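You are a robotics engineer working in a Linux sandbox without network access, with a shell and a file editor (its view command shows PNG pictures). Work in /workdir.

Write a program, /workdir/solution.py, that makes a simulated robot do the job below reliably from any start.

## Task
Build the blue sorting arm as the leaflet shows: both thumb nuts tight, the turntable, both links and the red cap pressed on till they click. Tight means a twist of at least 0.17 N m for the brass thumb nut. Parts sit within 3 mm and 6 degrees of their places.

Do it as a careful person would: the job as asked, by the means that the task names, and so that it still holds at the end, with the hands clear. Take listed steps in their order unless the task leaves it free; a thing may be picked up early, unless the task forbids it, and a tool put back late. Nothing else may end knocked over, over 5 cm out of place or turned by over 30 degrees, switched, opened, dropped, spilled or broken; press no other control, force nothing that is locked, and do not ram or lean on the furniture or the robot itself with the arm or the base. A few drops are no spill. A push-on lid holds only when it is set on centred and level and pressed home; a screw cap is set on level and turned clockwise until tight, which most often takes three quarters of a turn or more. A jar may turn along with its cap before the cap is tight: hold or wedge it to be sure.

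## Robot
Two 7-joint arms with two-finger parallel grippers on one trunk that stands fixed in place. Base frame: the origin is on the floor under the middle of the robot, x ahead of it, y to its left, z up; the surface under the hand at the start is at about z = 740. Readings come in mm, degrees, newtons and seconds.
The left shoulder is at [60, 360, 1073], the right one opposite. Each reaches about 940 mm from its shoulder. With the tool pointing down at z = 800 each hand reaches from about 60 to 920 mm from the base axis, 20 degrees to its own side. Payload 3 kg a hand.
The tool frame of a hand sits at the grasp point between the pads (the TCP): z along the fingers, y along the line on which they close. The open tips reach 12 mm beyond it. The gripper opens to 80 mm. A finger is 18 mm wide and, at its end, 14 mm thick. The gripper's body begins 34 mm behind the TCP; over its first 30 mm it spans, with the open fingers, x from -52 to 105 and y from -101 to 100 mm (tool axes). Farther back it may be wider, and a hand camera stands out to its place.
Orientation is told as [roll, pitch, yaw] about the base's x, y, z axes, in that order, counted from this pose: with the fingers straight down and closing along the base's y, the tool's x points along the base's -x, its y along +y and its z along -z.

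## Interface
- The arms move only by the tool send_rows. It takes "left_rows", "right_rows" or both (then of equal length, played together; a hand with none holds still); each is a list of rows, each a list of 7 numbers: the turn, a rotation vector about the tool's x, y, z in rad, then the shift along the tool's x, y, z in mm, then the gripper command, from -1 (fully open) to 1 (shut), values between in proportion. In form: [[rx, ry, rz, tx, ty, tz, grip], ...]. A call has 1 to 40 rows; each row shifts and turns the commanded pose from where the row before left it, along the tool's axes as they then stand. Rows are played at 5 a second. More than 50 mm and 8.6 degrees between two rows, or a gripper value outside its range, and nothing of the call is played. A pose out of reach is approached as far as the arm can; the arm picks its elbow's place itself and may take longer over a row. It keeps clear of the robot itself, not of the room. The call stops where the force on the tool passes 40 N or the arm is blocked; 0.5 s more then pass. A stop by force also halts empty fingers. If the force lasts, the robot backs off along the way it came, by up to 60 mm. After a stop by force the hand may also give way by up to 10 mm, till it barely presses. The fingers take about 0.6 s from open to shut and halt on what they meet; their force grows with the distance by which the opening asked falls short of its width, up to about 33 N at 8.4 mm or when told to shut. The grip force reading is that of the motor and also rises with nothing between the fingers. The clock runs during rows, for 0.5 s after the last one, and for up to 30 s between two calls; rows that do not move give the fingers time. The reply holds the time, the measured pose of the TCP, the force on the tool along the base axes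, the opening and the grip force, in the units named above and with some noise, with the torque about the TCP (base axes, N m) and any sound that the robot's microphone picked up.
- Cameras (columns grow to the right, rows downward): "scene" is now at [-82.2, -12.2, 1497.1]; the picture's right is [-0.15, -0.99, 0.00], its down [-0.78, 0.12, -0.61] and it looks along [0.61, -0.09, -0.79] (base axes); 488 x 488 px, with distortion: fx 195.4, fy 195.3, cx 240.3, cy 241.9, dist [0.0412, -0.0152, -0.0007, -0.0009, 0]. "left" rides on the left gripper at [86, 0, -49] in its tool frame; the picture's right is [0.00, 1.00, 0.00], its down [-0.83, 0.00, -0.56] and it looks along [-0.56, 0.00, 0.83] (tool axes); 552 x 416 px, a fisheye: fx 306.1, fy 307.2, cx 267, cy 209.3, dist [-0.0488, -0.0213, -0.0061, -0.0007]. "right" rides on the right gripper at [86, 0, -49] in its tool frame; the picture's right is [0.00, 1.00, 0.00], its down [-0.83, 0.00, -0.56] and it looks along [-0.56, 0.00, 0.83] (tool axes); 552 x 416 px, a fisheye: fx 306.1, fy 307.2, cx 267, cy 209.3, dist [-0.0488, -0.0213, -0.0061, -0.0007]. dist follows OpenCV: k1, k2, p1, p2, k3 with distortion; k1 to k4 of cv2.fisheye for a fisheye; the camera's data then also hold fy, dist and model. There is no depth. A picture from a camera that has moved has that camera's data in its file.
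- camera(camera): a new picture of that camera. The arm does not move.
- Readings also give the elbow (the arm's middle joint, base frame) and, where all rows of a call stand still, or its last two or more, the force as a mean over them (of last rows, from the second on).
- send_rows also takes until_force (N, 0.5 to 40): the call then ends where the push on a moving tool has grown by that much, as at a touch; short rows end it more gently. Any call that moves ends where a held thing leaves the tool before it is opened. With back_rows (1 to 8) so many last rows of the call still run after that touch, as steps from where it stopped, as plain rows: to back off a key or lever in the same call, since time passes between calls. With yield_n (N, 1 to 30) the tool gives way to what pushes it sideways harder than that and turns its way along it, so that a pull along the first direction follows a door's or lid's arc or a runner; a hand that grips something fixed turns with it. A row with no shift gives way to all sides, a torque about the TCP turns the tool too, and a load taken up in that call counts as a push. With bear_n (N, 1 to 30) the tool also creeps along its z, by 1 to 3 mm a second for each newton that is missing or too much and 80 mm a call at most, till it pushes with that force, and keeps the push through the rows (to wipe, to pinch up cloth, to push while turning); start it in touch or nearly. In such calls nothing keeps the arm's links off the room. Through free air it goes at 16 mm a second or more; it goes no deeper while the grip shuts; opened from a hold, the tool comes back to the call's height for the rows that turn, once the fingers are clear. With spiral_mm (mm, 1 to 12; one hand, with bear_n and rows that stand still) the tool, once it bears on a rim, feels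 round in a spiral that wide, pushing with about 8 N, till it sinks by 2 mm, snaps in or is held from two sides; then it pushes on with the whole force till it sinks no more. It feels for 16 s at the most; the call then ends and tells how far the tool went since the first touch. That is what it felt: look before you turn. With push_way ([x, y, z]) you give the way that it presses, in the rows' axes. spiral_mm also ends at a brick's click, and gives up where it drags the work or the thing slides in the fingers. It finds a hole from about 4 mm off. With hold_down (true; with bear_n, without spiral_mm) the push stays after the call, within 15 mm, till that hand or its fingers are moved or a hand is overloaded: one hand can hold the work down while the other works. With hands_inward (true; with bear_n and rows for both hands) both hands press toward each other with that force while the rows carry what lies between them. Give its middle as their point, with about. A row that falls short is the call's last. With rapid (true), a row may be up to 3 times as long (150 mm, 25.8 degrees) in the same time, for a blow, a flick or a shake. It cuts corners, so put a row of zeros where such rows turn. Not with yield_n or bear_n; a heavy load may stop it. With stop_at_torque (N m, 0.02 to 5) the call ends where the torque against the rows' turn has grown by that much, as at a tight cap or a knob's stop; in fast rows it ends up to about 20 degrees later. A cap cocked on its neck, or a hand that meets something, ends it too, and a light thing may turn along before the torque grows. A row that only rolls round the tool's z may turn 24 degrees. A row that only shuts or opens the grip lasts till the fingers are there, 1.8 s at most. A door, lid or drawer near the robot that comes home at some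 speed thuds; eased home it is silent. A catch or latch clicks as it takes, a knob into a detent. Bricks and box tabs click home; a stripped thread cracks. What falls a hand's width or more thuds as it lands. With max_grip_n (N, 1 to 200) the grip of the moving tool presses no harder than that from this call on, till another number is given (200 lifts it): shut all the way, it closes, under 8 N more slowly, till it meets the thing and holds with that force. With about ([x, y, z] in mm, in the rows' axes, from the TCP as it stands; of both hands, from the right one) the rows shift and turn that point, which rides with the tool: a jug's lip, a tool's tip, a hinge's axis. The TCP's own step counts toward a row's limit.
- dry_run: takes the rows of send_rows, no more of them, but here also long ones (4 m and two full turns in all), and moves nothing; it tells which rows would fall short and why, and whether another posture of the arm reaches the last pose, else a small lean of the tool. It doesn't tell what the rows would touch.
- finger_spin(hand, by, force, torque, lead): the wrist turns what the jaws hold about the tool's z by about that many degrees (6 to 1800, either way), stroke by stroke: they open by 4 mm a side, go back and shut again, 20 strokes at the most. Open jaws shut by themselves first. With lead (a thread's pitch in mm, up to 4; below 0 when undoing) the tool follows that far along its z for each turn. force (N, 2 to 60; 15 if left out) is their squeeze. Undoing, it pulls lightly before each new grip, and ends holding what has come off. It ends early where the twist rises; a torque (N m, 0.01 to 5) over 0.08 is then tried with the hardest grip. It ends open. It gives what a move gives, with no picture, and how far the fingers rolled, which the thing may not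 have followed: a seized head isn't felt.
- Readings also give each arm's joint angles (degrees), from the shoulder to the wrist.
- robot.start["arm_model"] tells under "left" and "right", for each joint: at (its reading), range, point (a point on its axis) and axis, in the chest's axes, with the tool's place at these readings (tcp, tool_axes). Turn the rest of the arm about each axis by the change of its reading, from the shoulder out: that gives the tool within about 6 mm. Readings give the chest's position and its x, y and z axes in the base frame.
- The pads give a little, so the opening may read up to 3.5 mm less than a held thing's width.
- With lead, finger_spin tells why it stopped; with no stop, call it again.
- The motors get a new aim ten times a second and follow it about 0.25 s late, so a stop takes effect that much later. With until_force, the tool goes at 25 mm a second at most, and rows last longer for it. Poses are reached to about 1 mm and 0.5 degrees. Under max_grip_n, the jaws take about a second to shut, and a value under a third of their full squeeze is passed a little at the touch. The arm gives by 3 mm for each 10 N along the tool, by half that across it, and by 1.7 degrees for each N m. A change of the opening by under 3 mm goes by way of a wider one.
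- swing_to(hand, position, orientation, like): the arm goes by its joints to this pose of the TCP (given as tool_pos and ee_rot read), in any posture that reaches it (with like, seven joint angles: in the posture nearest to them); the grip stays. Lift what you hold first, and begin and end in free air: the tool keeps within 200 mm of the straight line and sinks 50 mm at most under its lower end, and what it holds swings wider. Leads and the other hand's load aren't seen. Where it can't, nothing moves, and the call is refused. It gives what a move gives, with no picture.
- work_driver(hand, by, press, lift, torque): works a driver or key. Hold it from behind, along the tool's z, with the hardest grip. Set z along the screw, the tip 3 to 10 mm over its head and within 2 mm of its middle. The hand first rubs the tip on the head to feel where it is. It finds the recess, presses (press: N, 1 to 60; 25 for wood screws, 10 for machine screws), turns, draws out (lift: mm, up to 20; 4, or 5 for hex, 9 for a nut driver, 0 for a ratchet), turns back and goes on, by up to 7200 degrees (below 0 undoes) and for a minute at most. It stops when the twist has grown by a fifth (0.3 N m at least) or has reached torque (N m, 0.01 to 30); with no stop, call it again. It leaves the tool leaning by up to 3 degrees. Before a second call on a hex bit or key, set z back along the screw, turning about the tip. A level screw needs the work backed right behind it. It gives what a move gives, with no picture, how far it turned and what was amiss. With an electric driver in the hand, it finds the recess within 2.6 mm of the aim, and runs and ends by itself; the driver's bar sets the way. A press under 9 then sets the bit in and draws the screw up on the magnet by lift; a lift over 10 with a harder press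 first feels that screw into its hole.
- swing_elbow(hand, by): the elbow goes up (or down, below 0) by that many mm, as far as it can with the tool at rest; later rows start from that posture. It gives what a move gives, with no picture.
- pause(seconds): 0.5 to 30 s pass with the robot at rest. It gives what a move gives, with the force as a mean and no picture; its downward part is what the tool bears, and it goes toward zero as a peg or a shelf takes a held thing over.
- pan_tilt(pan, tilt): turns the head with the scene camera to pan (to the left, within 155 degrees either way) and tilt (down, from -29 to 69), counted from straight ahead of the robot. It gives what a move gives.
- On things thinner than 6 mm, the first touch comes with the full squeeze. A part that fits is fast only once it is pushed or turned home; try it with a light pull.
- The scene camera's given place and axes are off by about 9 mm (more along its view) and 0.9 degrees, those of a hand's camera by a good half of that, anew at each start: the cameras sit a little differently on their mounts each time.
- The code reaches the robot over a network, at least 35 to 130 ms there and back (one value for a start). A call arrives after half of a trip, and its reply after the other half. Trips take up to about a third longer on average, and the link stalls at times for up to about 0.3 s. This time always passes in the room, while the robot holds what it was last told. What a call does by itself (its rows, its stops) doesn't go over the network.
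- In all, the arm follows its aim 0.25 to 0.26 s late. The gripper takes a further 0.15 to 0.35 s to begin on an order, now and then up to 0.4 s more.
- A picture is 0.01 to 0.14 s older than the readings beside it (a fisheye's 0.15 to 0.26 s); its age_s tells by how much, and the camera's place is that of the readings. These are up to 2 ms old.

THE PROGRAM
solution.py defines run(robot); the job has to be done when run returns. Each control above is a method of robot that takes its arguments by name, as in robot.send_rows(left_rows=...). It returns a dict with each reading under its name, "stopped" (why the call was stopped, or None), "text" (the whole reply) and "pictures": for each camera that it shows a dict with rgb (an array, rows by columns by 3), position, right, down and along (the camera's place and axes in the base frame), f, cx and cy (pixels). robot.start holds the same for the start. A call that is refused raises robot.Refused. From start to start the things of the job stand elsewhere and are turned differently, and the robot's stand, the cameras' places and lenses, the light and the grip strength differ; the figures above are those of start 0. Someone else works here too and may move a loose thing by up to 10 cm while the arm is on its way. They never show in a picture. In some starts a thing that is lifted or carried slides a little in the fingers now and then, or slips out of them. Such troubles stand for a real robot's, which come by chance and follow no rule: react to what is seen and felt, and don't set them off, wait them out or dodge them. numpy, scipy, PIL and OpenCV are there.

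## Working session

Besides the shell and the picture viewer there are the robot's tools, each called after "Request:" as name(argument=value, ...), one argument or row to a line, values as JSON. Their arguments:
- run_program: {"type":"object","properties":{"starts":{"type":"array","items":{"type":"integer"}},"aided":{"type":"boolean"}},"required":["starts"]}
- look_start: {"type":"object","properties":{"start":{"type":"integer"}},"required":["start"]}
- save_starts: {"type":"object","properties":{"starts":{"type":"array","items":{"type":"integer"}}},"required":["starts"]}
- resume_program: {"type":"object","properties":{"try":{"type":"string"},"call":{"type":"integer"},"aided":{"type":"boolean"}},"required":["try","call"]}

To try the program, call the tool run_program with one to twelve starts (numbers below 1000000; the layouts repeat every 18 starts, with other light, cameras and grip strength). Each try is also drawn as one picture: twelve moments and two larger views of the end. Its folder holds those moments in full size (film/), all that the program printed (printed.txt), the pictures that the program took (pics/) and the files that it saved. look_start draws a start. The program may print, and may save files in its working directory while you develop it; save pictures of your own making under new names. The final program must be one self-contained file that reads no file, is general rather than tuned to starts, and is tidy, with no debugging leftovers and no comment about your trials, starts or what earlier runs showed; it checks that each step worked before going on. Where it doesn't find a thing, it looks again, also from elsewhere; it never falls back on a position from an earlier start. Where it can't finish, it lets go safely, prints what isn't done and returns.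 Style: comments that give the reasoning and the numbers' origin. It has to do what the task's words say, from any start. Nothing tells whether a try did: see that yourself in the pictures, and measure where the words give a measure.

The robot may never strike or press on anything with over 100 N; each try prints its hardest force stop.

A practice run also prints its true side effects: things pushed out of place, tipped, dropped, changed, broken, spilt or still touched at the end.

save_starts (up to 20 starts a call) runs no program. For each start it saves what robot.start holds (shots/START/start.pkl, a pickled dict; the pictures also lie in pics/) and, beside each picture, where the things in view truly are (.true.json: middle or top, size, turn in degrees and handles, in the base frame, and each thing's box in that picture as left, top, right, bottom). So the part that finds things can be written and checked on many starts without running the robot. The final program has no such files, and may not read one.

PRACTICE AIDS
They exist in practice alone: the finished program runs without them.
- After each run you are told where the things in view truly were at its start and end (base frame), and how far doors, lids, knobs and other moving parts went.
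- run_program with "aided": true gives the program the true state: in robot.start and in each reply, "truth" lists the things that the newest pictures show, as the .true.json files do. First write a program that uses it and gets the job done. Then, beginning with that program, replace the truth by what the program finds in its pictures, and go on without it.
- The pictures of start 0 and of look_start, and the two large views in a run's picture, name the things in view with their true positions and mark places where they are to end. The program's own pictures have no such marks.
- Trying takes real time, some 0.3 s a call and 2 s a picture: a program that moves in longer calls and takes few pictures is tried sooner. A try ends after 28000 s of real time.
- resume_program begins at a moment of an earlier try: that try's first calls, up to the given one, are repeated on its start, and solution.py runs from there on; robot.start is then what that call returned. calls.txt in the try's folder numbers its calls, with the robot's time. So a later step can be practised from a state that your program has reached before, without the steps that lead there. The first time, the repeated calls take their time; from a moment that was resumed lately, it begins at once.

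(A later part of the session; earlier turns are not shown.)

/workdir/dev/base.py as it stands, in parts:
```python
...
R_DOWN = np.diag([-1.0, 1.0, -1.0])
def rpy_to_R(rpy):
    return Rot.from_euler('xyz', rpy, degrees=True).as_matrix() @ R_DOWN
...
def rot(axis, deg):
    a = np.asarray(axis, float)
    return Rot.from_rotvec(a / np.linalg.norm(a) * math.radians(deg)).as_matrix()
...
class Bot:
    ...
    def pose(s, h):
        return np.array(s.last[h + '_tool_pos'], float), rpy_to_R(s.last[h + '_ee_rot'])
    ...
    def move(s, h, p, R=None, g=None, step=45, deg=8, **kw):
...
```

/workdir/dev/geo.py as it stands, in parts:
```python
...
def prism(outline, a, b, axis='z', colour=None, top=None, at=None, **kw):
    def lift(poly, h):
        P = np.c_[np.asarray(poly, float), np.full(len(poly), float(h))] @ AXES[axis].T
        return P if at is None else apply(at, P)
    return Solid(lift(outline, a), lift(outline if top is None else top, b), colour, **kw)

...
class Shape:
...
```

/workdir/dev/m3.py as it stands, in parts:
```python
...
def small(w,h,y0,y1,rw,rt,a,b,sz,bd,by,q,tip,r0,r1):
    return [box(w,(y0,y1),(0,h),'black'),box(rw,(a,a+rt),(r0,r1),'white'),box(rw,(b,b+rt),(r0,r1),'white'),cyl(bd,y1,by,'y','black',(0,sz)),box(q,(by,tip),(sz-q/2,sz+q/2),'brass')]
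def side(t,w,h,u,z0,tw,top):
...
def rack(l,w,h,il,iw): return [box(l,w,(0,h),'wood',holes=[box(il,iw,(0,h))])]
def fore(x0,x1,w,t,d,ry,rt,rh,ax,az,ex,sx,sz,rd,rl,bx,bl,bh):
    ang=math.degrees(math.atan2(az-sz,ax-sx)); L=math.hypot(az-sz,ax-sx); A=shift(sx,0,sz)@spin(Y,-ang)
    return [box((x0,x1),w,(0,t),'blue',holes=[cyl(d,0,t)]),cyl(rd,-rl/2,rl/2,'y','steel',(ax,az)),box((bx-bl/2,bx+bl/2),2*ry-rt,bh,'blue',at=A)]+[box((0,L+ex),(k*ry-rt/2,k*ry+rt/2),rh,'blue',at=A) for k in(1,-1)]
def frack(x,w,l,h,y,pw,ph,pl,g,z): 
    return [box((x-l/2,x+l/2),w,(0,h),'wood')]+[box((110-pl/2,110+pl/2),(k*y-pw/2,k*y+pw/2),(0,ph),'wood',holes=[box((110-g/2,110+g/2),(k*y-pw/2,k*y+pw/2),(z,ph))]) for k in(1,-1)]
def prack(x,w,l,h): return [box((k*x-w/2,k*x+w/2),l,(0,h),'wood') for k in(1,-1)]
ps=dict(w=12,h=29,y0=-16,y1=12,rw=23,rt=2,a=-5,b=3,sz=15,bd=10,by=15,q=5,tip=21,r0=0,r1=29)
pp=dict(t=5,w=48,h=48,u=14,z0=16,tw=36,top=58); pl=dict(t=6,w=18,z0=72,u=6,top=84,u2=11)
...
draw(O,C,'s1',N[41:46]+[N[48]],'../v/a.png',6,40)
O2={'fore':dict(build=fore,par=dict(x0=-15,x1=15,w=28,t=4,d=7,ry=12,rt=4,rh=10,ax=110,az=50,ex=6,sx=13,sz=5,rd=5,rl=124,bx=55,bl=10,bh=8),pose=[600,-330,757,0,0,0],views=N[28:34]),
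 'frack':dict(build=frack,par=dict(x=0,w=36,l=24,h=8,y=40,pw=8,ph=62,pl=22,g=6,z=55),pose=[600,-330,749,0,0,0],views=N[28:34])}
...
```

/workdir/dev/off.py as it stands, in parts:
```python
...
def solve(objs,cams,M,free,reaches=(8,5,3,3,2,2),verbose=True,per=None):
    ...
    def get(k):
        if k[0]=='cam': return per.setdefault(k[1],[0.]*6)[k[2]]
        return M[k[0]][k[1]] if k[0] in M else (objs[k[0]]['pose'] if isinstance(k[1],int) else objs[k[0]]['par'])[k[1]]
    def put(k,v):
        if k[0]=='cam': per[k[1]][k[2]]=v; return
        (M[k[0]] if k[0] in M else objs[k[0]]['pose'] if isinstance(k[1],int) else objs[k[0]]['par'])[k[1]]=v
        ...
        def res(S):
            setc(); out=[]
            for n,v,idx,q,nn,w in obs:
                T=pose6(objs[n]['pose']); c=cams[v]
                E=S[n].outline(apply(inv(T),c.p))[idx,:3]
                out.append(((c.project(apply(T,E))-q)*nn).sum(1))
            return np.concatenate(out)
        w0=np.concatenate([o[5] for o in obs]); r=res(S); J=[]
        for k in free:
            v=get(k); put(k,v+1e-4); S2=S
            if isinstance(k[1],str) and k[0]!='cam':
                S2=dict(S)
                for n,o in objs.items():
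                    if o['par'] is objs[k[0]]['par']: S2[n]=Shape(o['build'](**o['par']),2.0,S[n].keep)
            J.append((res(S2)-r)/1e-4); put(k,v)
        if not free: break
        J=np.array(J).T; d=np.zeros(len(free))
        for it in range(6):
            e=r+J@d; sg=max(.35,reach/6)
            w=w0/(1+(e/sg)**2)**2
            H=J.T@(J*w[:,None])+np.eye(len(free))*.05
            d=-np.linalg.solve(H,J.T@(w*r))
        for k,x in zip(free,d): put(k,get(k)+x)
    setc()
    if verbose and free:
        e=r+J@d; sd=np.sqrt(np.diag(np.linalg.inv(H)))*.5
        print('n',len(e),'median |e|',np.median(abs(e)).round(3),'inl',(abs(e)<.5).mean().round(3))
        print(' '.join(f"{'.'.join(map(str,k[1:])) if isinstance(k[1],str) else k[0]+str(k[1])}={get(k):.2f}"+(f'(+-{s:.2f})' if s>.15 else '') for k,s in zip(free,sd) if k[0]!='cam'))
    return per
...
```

View /workdir/v/a.png

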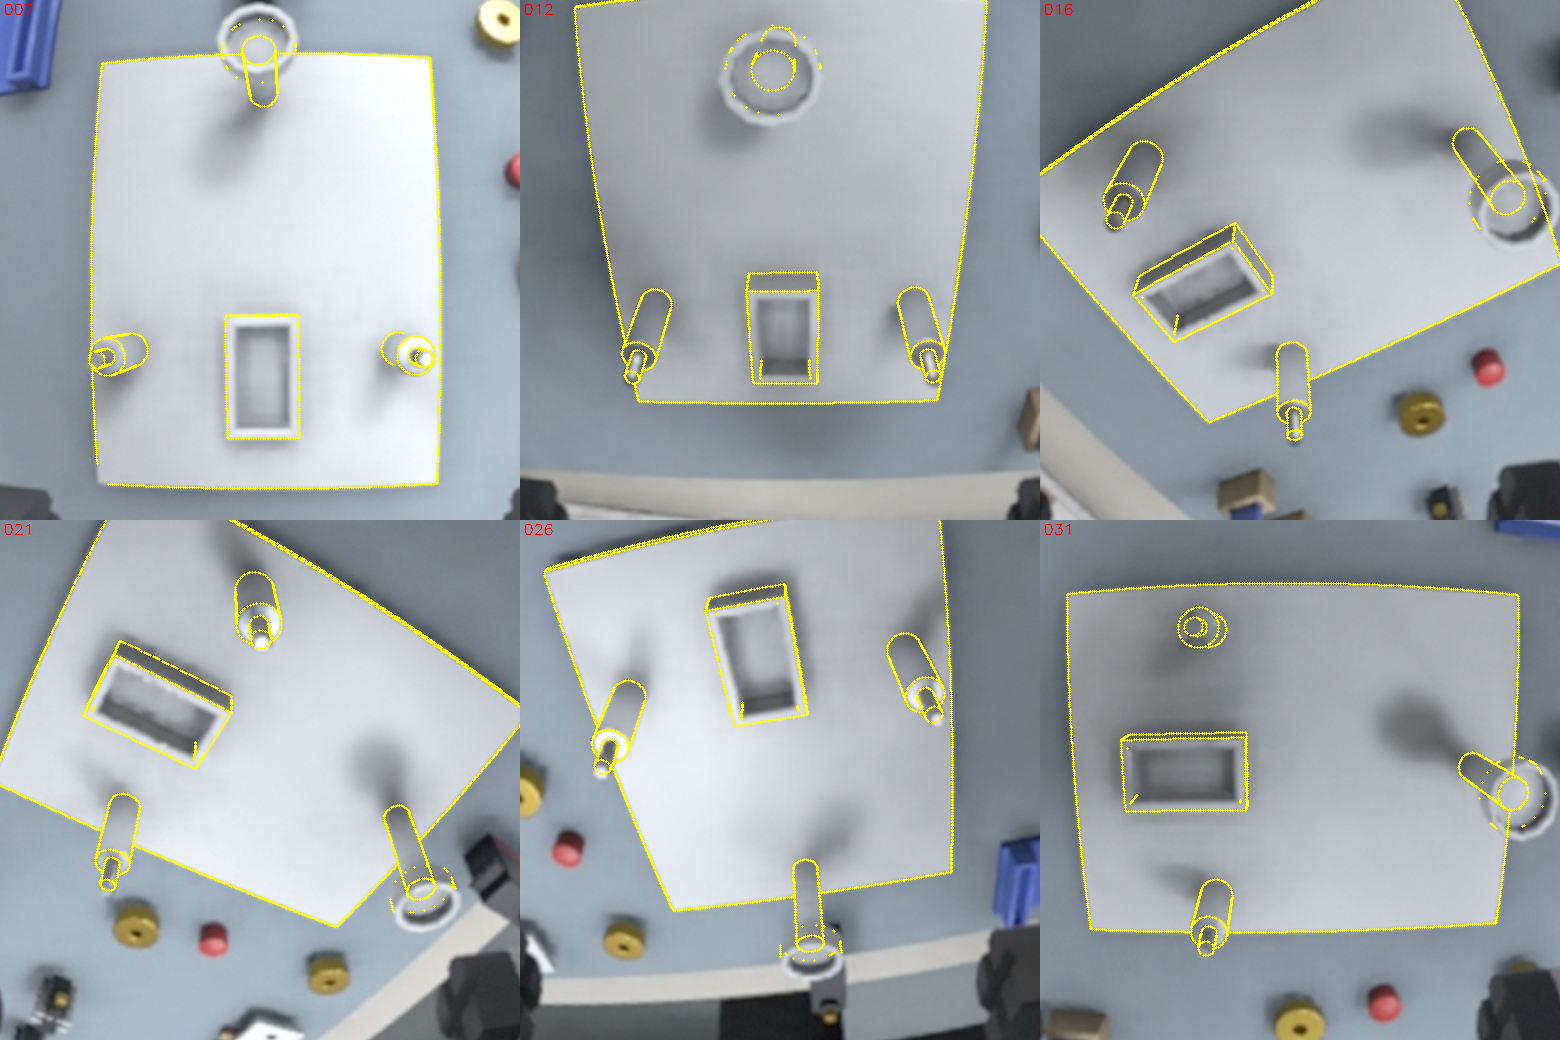

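View /workdir/v/b.png

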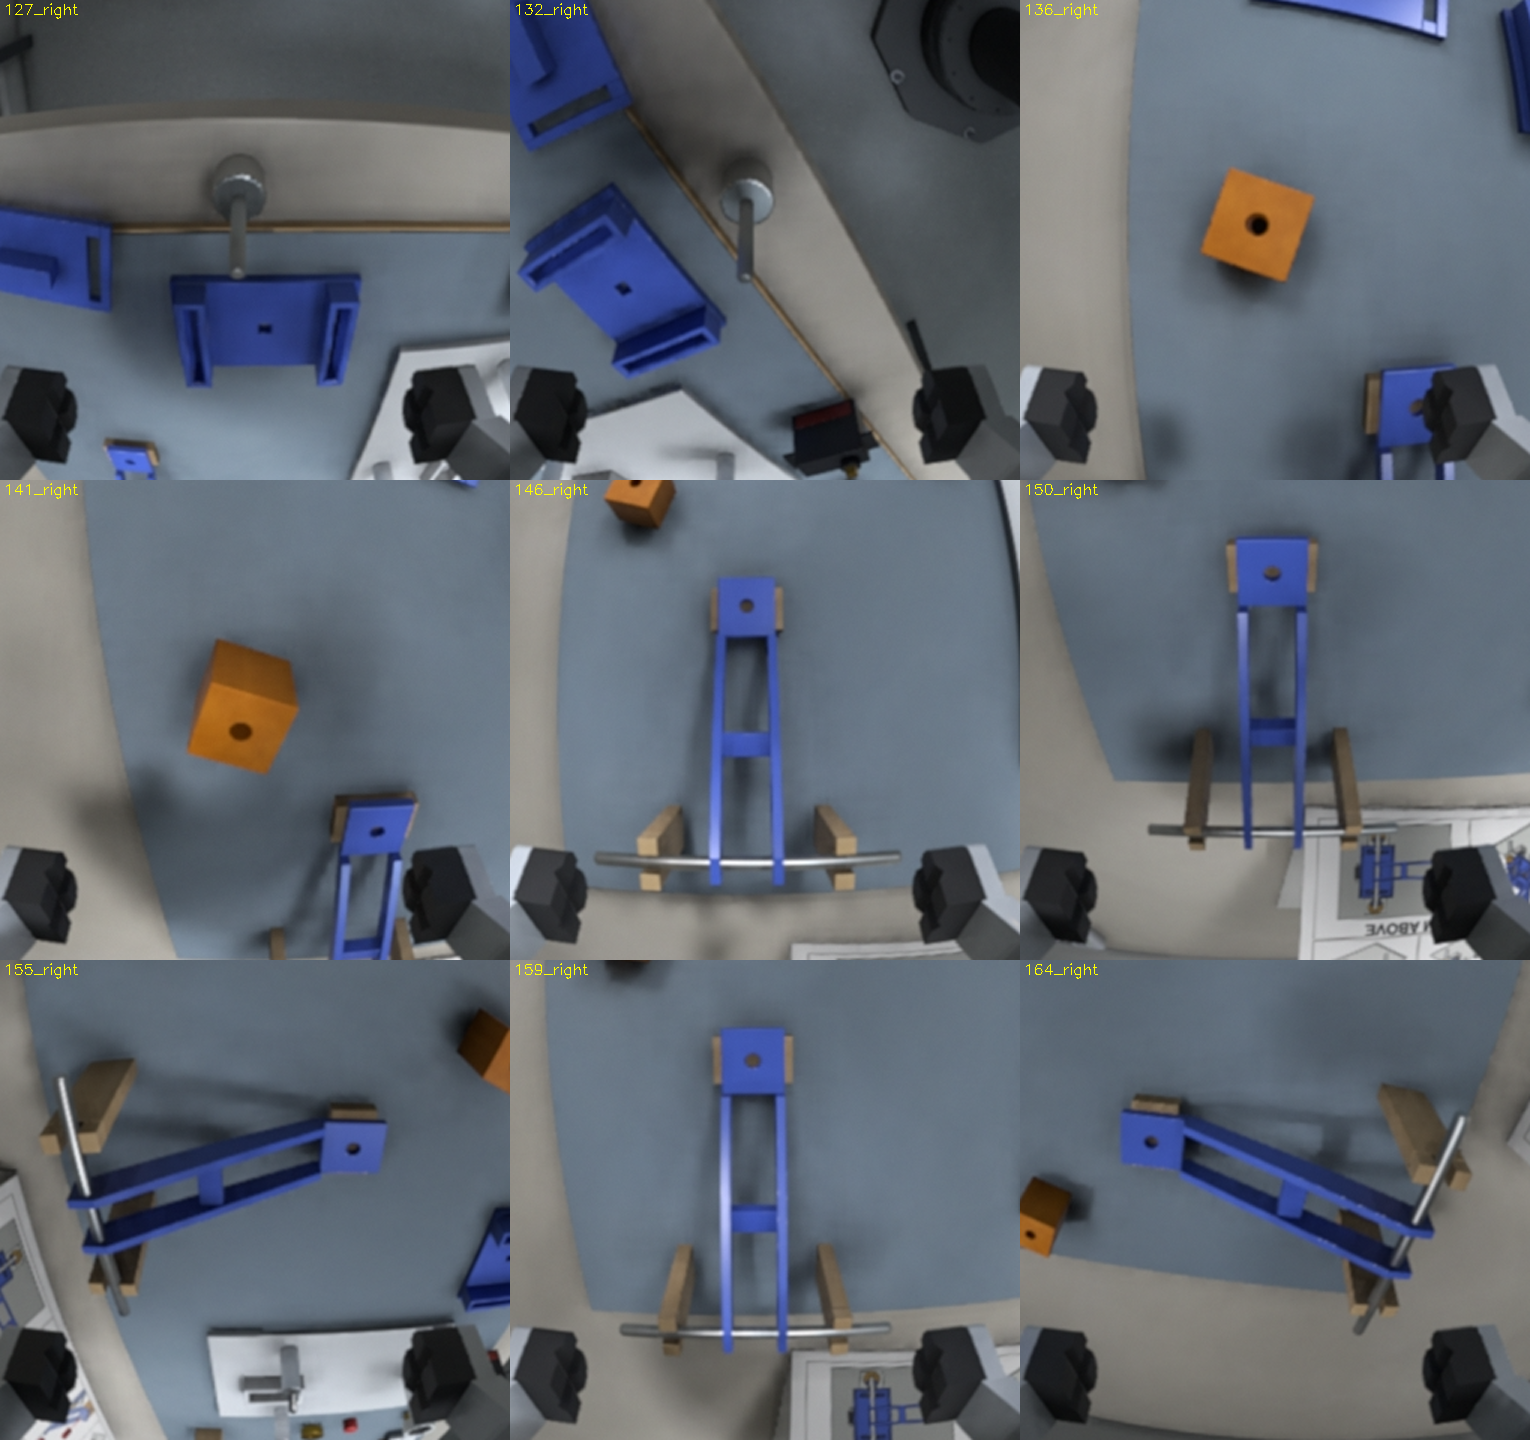

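View /workdir/v/c.png

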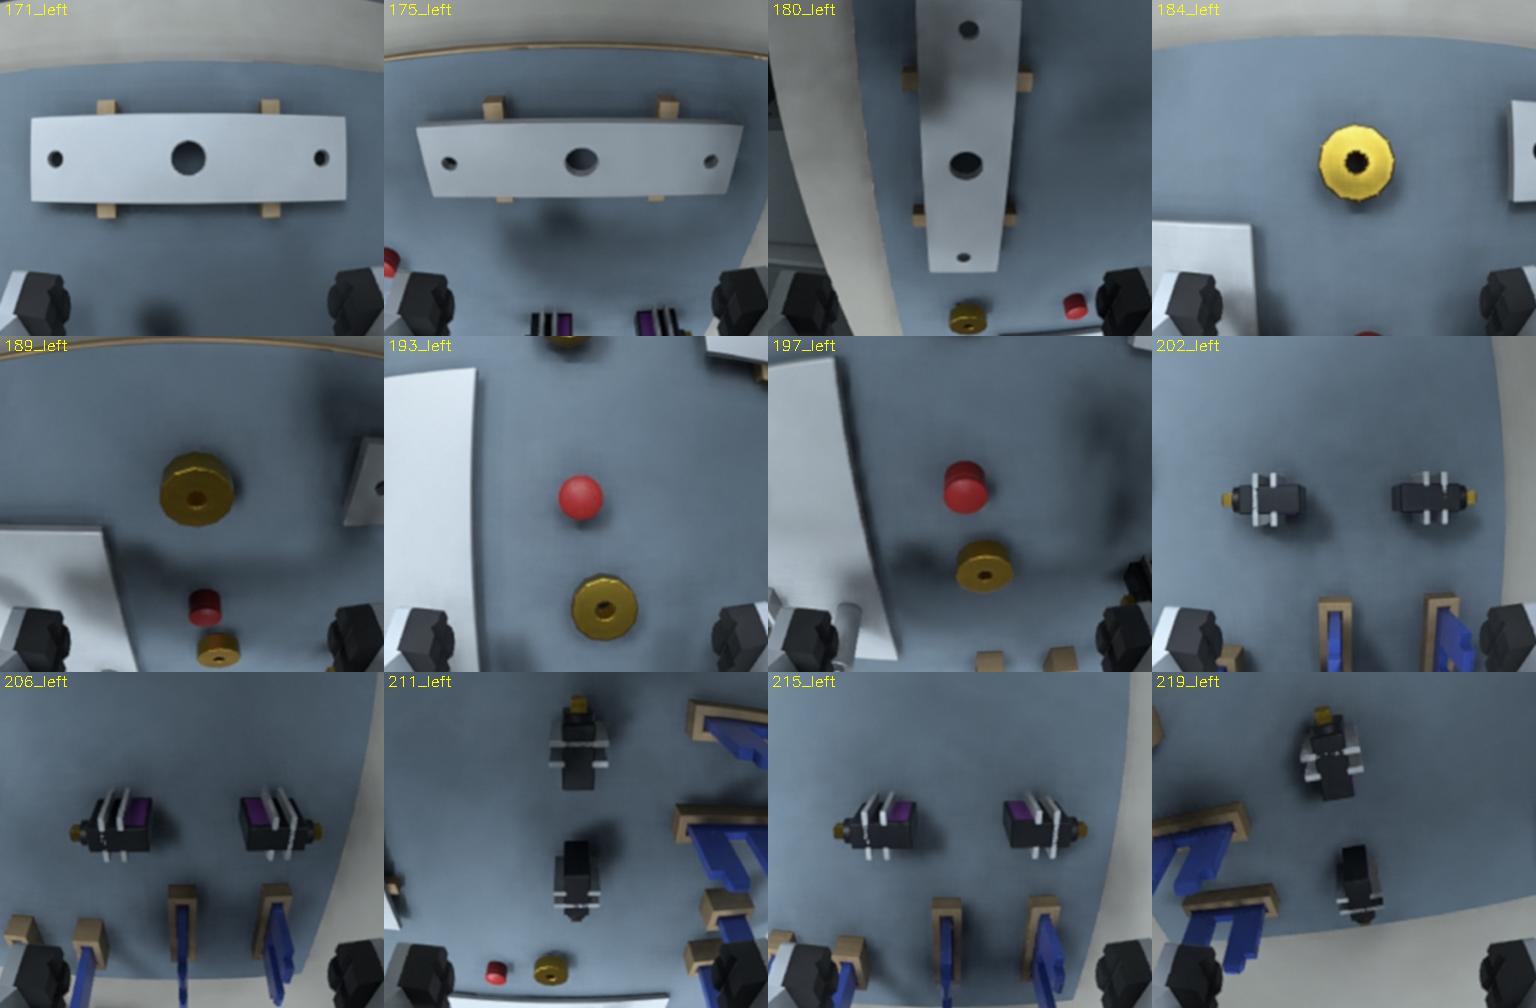

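```bash
cd /workdir/dev; python3 - <<'E'
s=open('off.py').read()
old=s[s.index("            v=get(k); put(k,v+1e-4); S2=S"):s.index("        if not free: break")]
new='''            v=get(k)
            for h in (1e-4,-1e-4):
              try:
                put(k,v+h); S2=S
                if isinstance(k[1],str) and k[0]!='cam':
                    S2=dict(S)
                    for n,o in objs.items():
                        if o['par'] is objs[k[0]]['par']:
                            S2[n]=Shape(o['build'](**o['par']),2.0,S[n].keep)
                            if len(S2[n].side)!=len(S[n].side): raise IndexError
                J.append((res(S2)-r)/h); break
              except IndexError: pass
            else: J.append(r*0)
            put(k,v)
'''
open('off.py','w').write(s.replace(old,new))
E
time python3 m3.py && python3 -c "
import cv2,numpy as np
a=[cv2.imread(f'../v/{k}.png') for k in 'abc']
a=[cv2.resize(i,None,fx=1200/i.shape[1],fy=1200/i.shape[1],interpolation=cv2.INTER_AREA) for i in a]
cv2.imwrite('../v/e.png',np.vstack([a[0],a[2]]));cv2.imwrite('../v/b.png',a[1])"
```

```text
n 4879 median |e| 0.48 inl 0.517
left0=-3.83 left1=2.29 left2=-1.28 left3=0.09 left4=0.27 left5=0.29
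n 9660 median |e| 0.314 inl 0.663
left0=-3.92 left1=1.72 left2=-0.81 left3=-0.09 left4=0.36 left5=0.23 l=135.89 w=35.91 t=4.91 d=13.75 py=56.06 e=6.71 x=35.14 w=7.69 l=49.82 h=7.73 d=24.53 h=13.47 e=6.25 d=15.56 h=11.82 w=12.74 h=28.07 y0=-15.70 y1=11.19 rw=22.63 rt=2.43 a=-5.34 b=2.91 sz=16.27(+-0.18) bd=7.64(+-0.30) by=14.26 q=5.71 tip=19.53(+-0.15) r0=0.33(+-0.27) r1=28.70 t=4.92 w=47.67 h=46.98 u=14.05 z0=17.35 tw=35.52 top=55.98 l=59.51 w=16.26 h=11.63 il=50.74 iw=7.71 t=5.86 w=17.68 z0=70.94 u=5.41(+-0.17) top=83.94 u2=11.47 l=29.20 w=17.15 h=19.68 il=20.74 iw=8.57 plate0=464.87 plate1=140.14 nut10=469.11 nut11=16.31 nut20=583.03 nut21=30.24 cap0=542.11 cap1=21.19 p10=679.94 p11=205.23 p20=679.94 p21=150.28 l10=695.08 l11=90.28 l20=695.06 l21=40.33
n 4924 median |e| 0.276 inl 0.722
x0=-14.86 x1=14.85 w=27.73 t=4.50 d=6.54 ry=12.03 rt=4.02 rh=12.11 ax=108.91 az=52.13 ex=6.42 sx=15.36 sz=3.11 rd=4.23 rl=123.46(+-0.22) bx=55.71(+-2.24) bl=11.81(+-2.24) bh=-0.01(+-2.24) x=0.03 w=35.80 l=21.54 h=7.45 y=38.04 pw=7.81 ph=64.72 pl=21.47 g=8.09 z=57.85(+-0.22) fore0=599.92 fore1=-329.88
real	0m13.053s
user	0m15.623s
sys	0m0.409s
```

View /workdir/v/e.png

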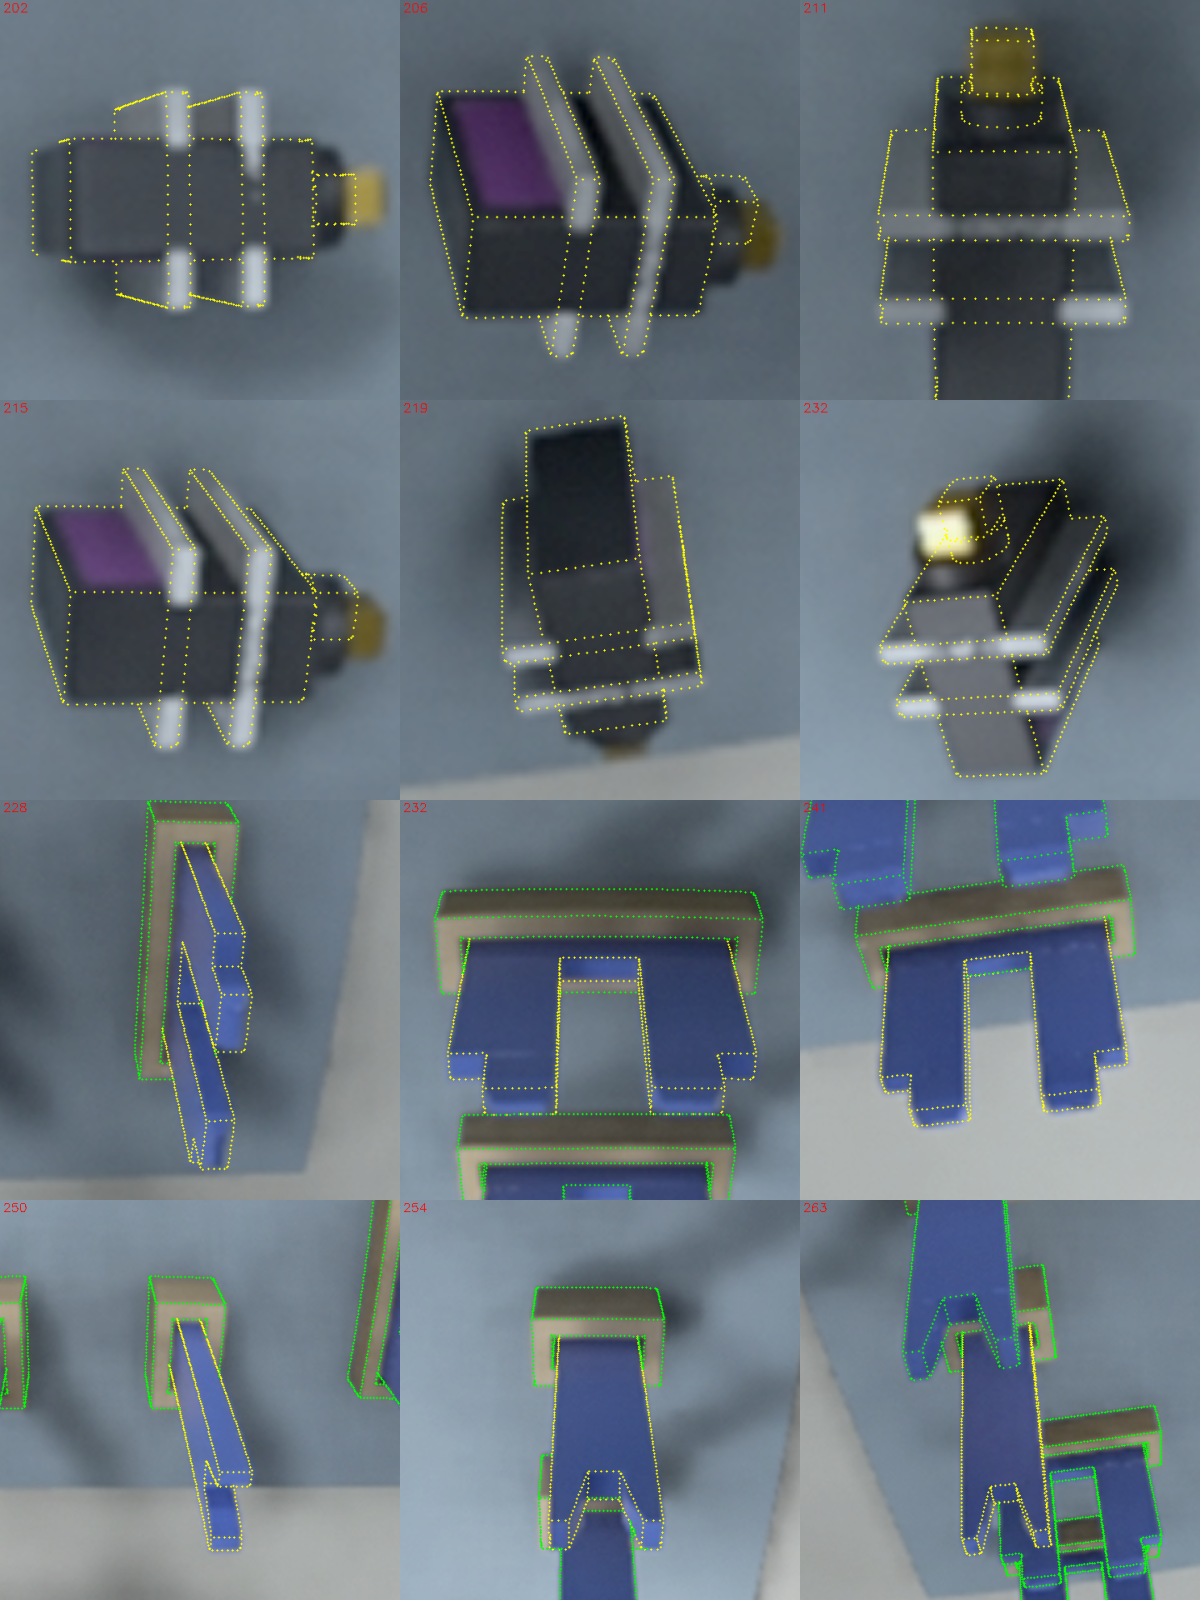

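View /workdir/v/b.png

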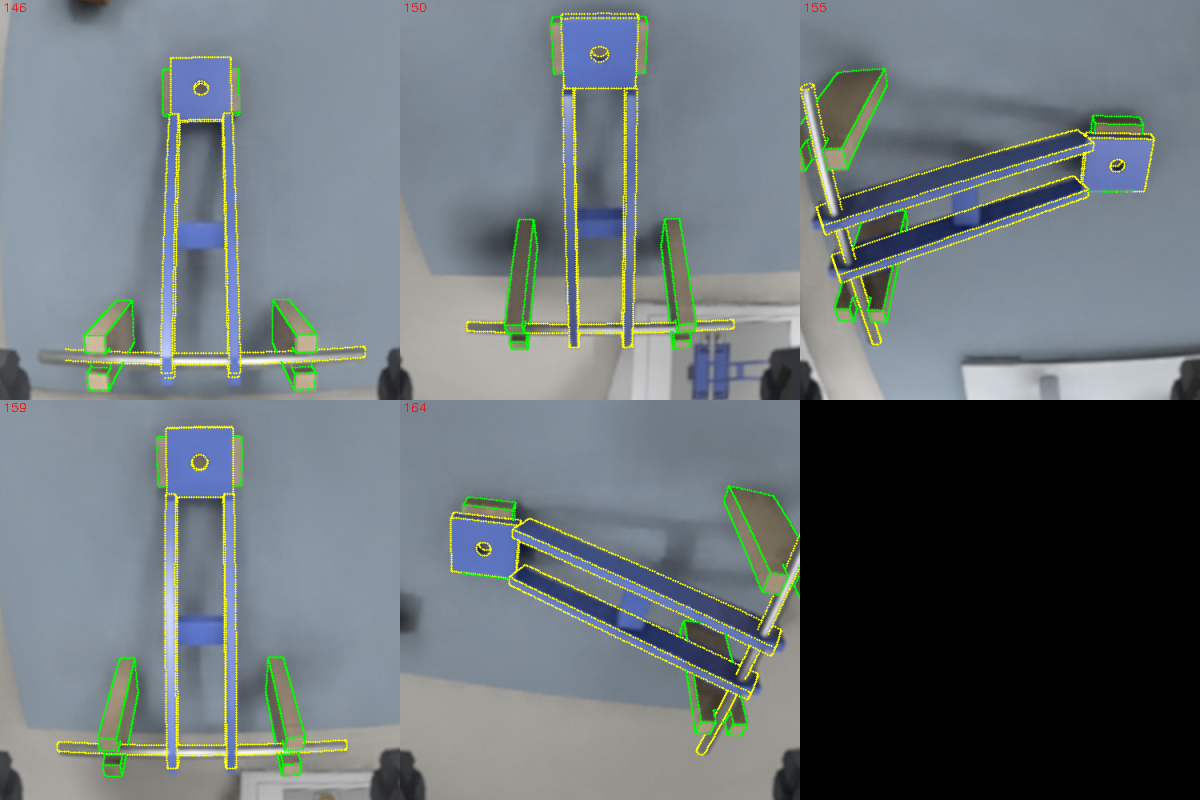

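```bash
cd /workdir/dev; python3 - <<'E'
s=open('m3.py').read()
s=s.replace("ps=dict(w=12,h=29,y0=-16,y1=12,rw=23,rt=2,a=-5,b=3,sz=15,bd=10,by=15,q=5,tip=21,r0=0,r1=29)","ps=dict(w=12.7,h=28.5,y0=-15.7,y1=11.3,rw=22.6,rt=2.4,a=-5.3,b=2.9,sz=22.5,bd=11,by=15,q=5.7,tip=21,r0=0,r1=28.7)")
s=s.replace("box(rw,(a,a+rt),(r0,r1),'white'),box(rw,(b,b+rt),(r0,r1),'white')","*[box((k*w/2,k*rw/2),(v,v+rt),(r0,r1),'white') for k in(1,-1) for v in(a,b)]")
i=s.index("def fore(");j=s.index("def frack")
s=s[:i]+'''def fore(x0,x1,w,t,d,ry,rt,ax,az,sx,s0,s1,ex,e0,e1,rd,rl,bx,bl,b0,b1):
    return [box((x0,x1),w,(0,t),'blue',holes=[cyl(d,0,t)]),cyl(rd,-rl/2,rl/2,'y','steel',(ax,az)),box((bx-bl/2,bx+bl/2),2*ry-rt,(b0,b1),'blue')]+[prism([(sx,s0),(ex,e0),(ex,e1),(sx,s1)],k*ry-rt/2,k*ry+rt/2,'y','blue') for k in(1,-1)]
'''+s[j:]
s=s.replace("par=dict(x0=-15,x1=15,w=28,t=4,d=7,ry=12,rt=4,rh=10,ax=110,az=50,ex=6,sx=13,sz=5,rd=5,rl=124,bx=55,bl=10,bh=8)","par=dict(x0=-15,x1=15,w=28,t=4.5,d=6.5,ry=12,rt=4,ax=110,az=52,sx=15,s0=0,s1=9,ex=117,e0=47,e1=58,rd=5,rl=124,bx=65,bl=10,b0=25,b1=33)")
s=s.replace("top=58)","top=57)")
open('m3.py','w').write(s)
E
python3 m3.py | cut -c1-900
cat > t1.py <<'E'
def run(robot):
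    b = Bot(robot)
    def look(h,p,yaw,pitch):
        R=rot([0,0,1],yaw)@rpy_to_R([0,pitch,0])
        p0,R0=b.pose(h)
        rows=b.rows(p0,R0,np.array(p,float),R,-1)+[[0,0,0,0,0,0,-1]]*3
        b.last=robot.send_rows(**{h+'_rows':rows})
        print(np.array(p),yaw,pitch,np.round(b.pose(h)[0]-p,1),b.last[h+'_tool_pos'],b.last[h+'_ee_rot'],b.last[h+'_joint angles'],b.last['stopped'])
        robot.camera(camera=h)
    b.move('right',[430,-380,1080])
    look('left',[430,330,1060],0,15)
    look('left',[600,330,1060],0,15)
    look('left',[450,60,1060],0,15)
    b.move('left',[430,380,1080],R_DOWN)
    look('right',[430,-330,1060],0,15)
    look('right',[600,-330,1060],0,15)
    look('right',[600,-60,1060],0,15)
    b.move('right',[430,-380,1080],R_DOWN)
    robot.camera(camera='scene')
E
cat base.py t1.py > ../solution.py
```

```text
n 4829 median |e| 0.473 inl 0.526
left0=-3.82 left1=2.22 left2=-1.29 left3=0.06 left4=0.27 left5=0.29
n 9929 median |e| 0.319 inl 0.658
left0=-3.90 left1=1.76 left2=-0.85 left3=-0.08 left4=0.35 left5=0.23 l=135.92 w=35.91 t=4.92 d=13.79 py=56.08 e=6.69 x=35.14 w=7.69 l=49.82 h=7.75 d=24.53 h=13.48 e=6.27 d=15.56 h=11.85 w=12.79 h=28.05 y0=-15.70 y1=11.19 rw=22.64 rt=2.51 a=-5.38 b=2.89 sz=21.98 bd=11.51 by=15.30 q=5.73 tip=20.42 r0=-0.22(+-0.26) r1=28.61 t=4.92 w=47.68 h=47.00 u=14.05 z0=17.38 tw=35.50 top=56.00 l=59.52 w=16.26 h=11.63 il=50.74 iw=7.71 t=5.87 w=17.68 z0=70.95 u=5.42(+-0.17) top=83.97 u2=11.55 l=29.21 w=17.16 h=19.69 il=20.76 iw=8.56 plate0=464.88 plate1=140.13 nut10=469.12 nut11=16.31 nut20=583.04 nut21=30.25 cap0=542.12 cap1=21.20 p10=679.94 p11=205.23 p20=679.94 p21=150.28 l10=695.09 l11=90.28 l20=695.05 l21=40.32
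n 5172 median |e| 0.238 inl 0.768
x0=-14.84 x1=14.86 w=27.71 t=4.54 d=6.52 ry=12.04 rt=4.02 ax=109.15 az=51.82 sx=15.23 s0=-1.07 s1=9.73 ex=116.82 e0=46.24 e1=63.33 rd=4.10 rl=123.20(+-0.22) bx=65.08 bl=9.94 b0=24.53 b1=31.77 x=0.05 w=35.80 l=21.53 h=7.43 y=38.03 pw=7.81 ph=64.72 pl=21.48 g=8.11 z=57.84(+-0.23) fore0=599.91 fore1=-329.87
```

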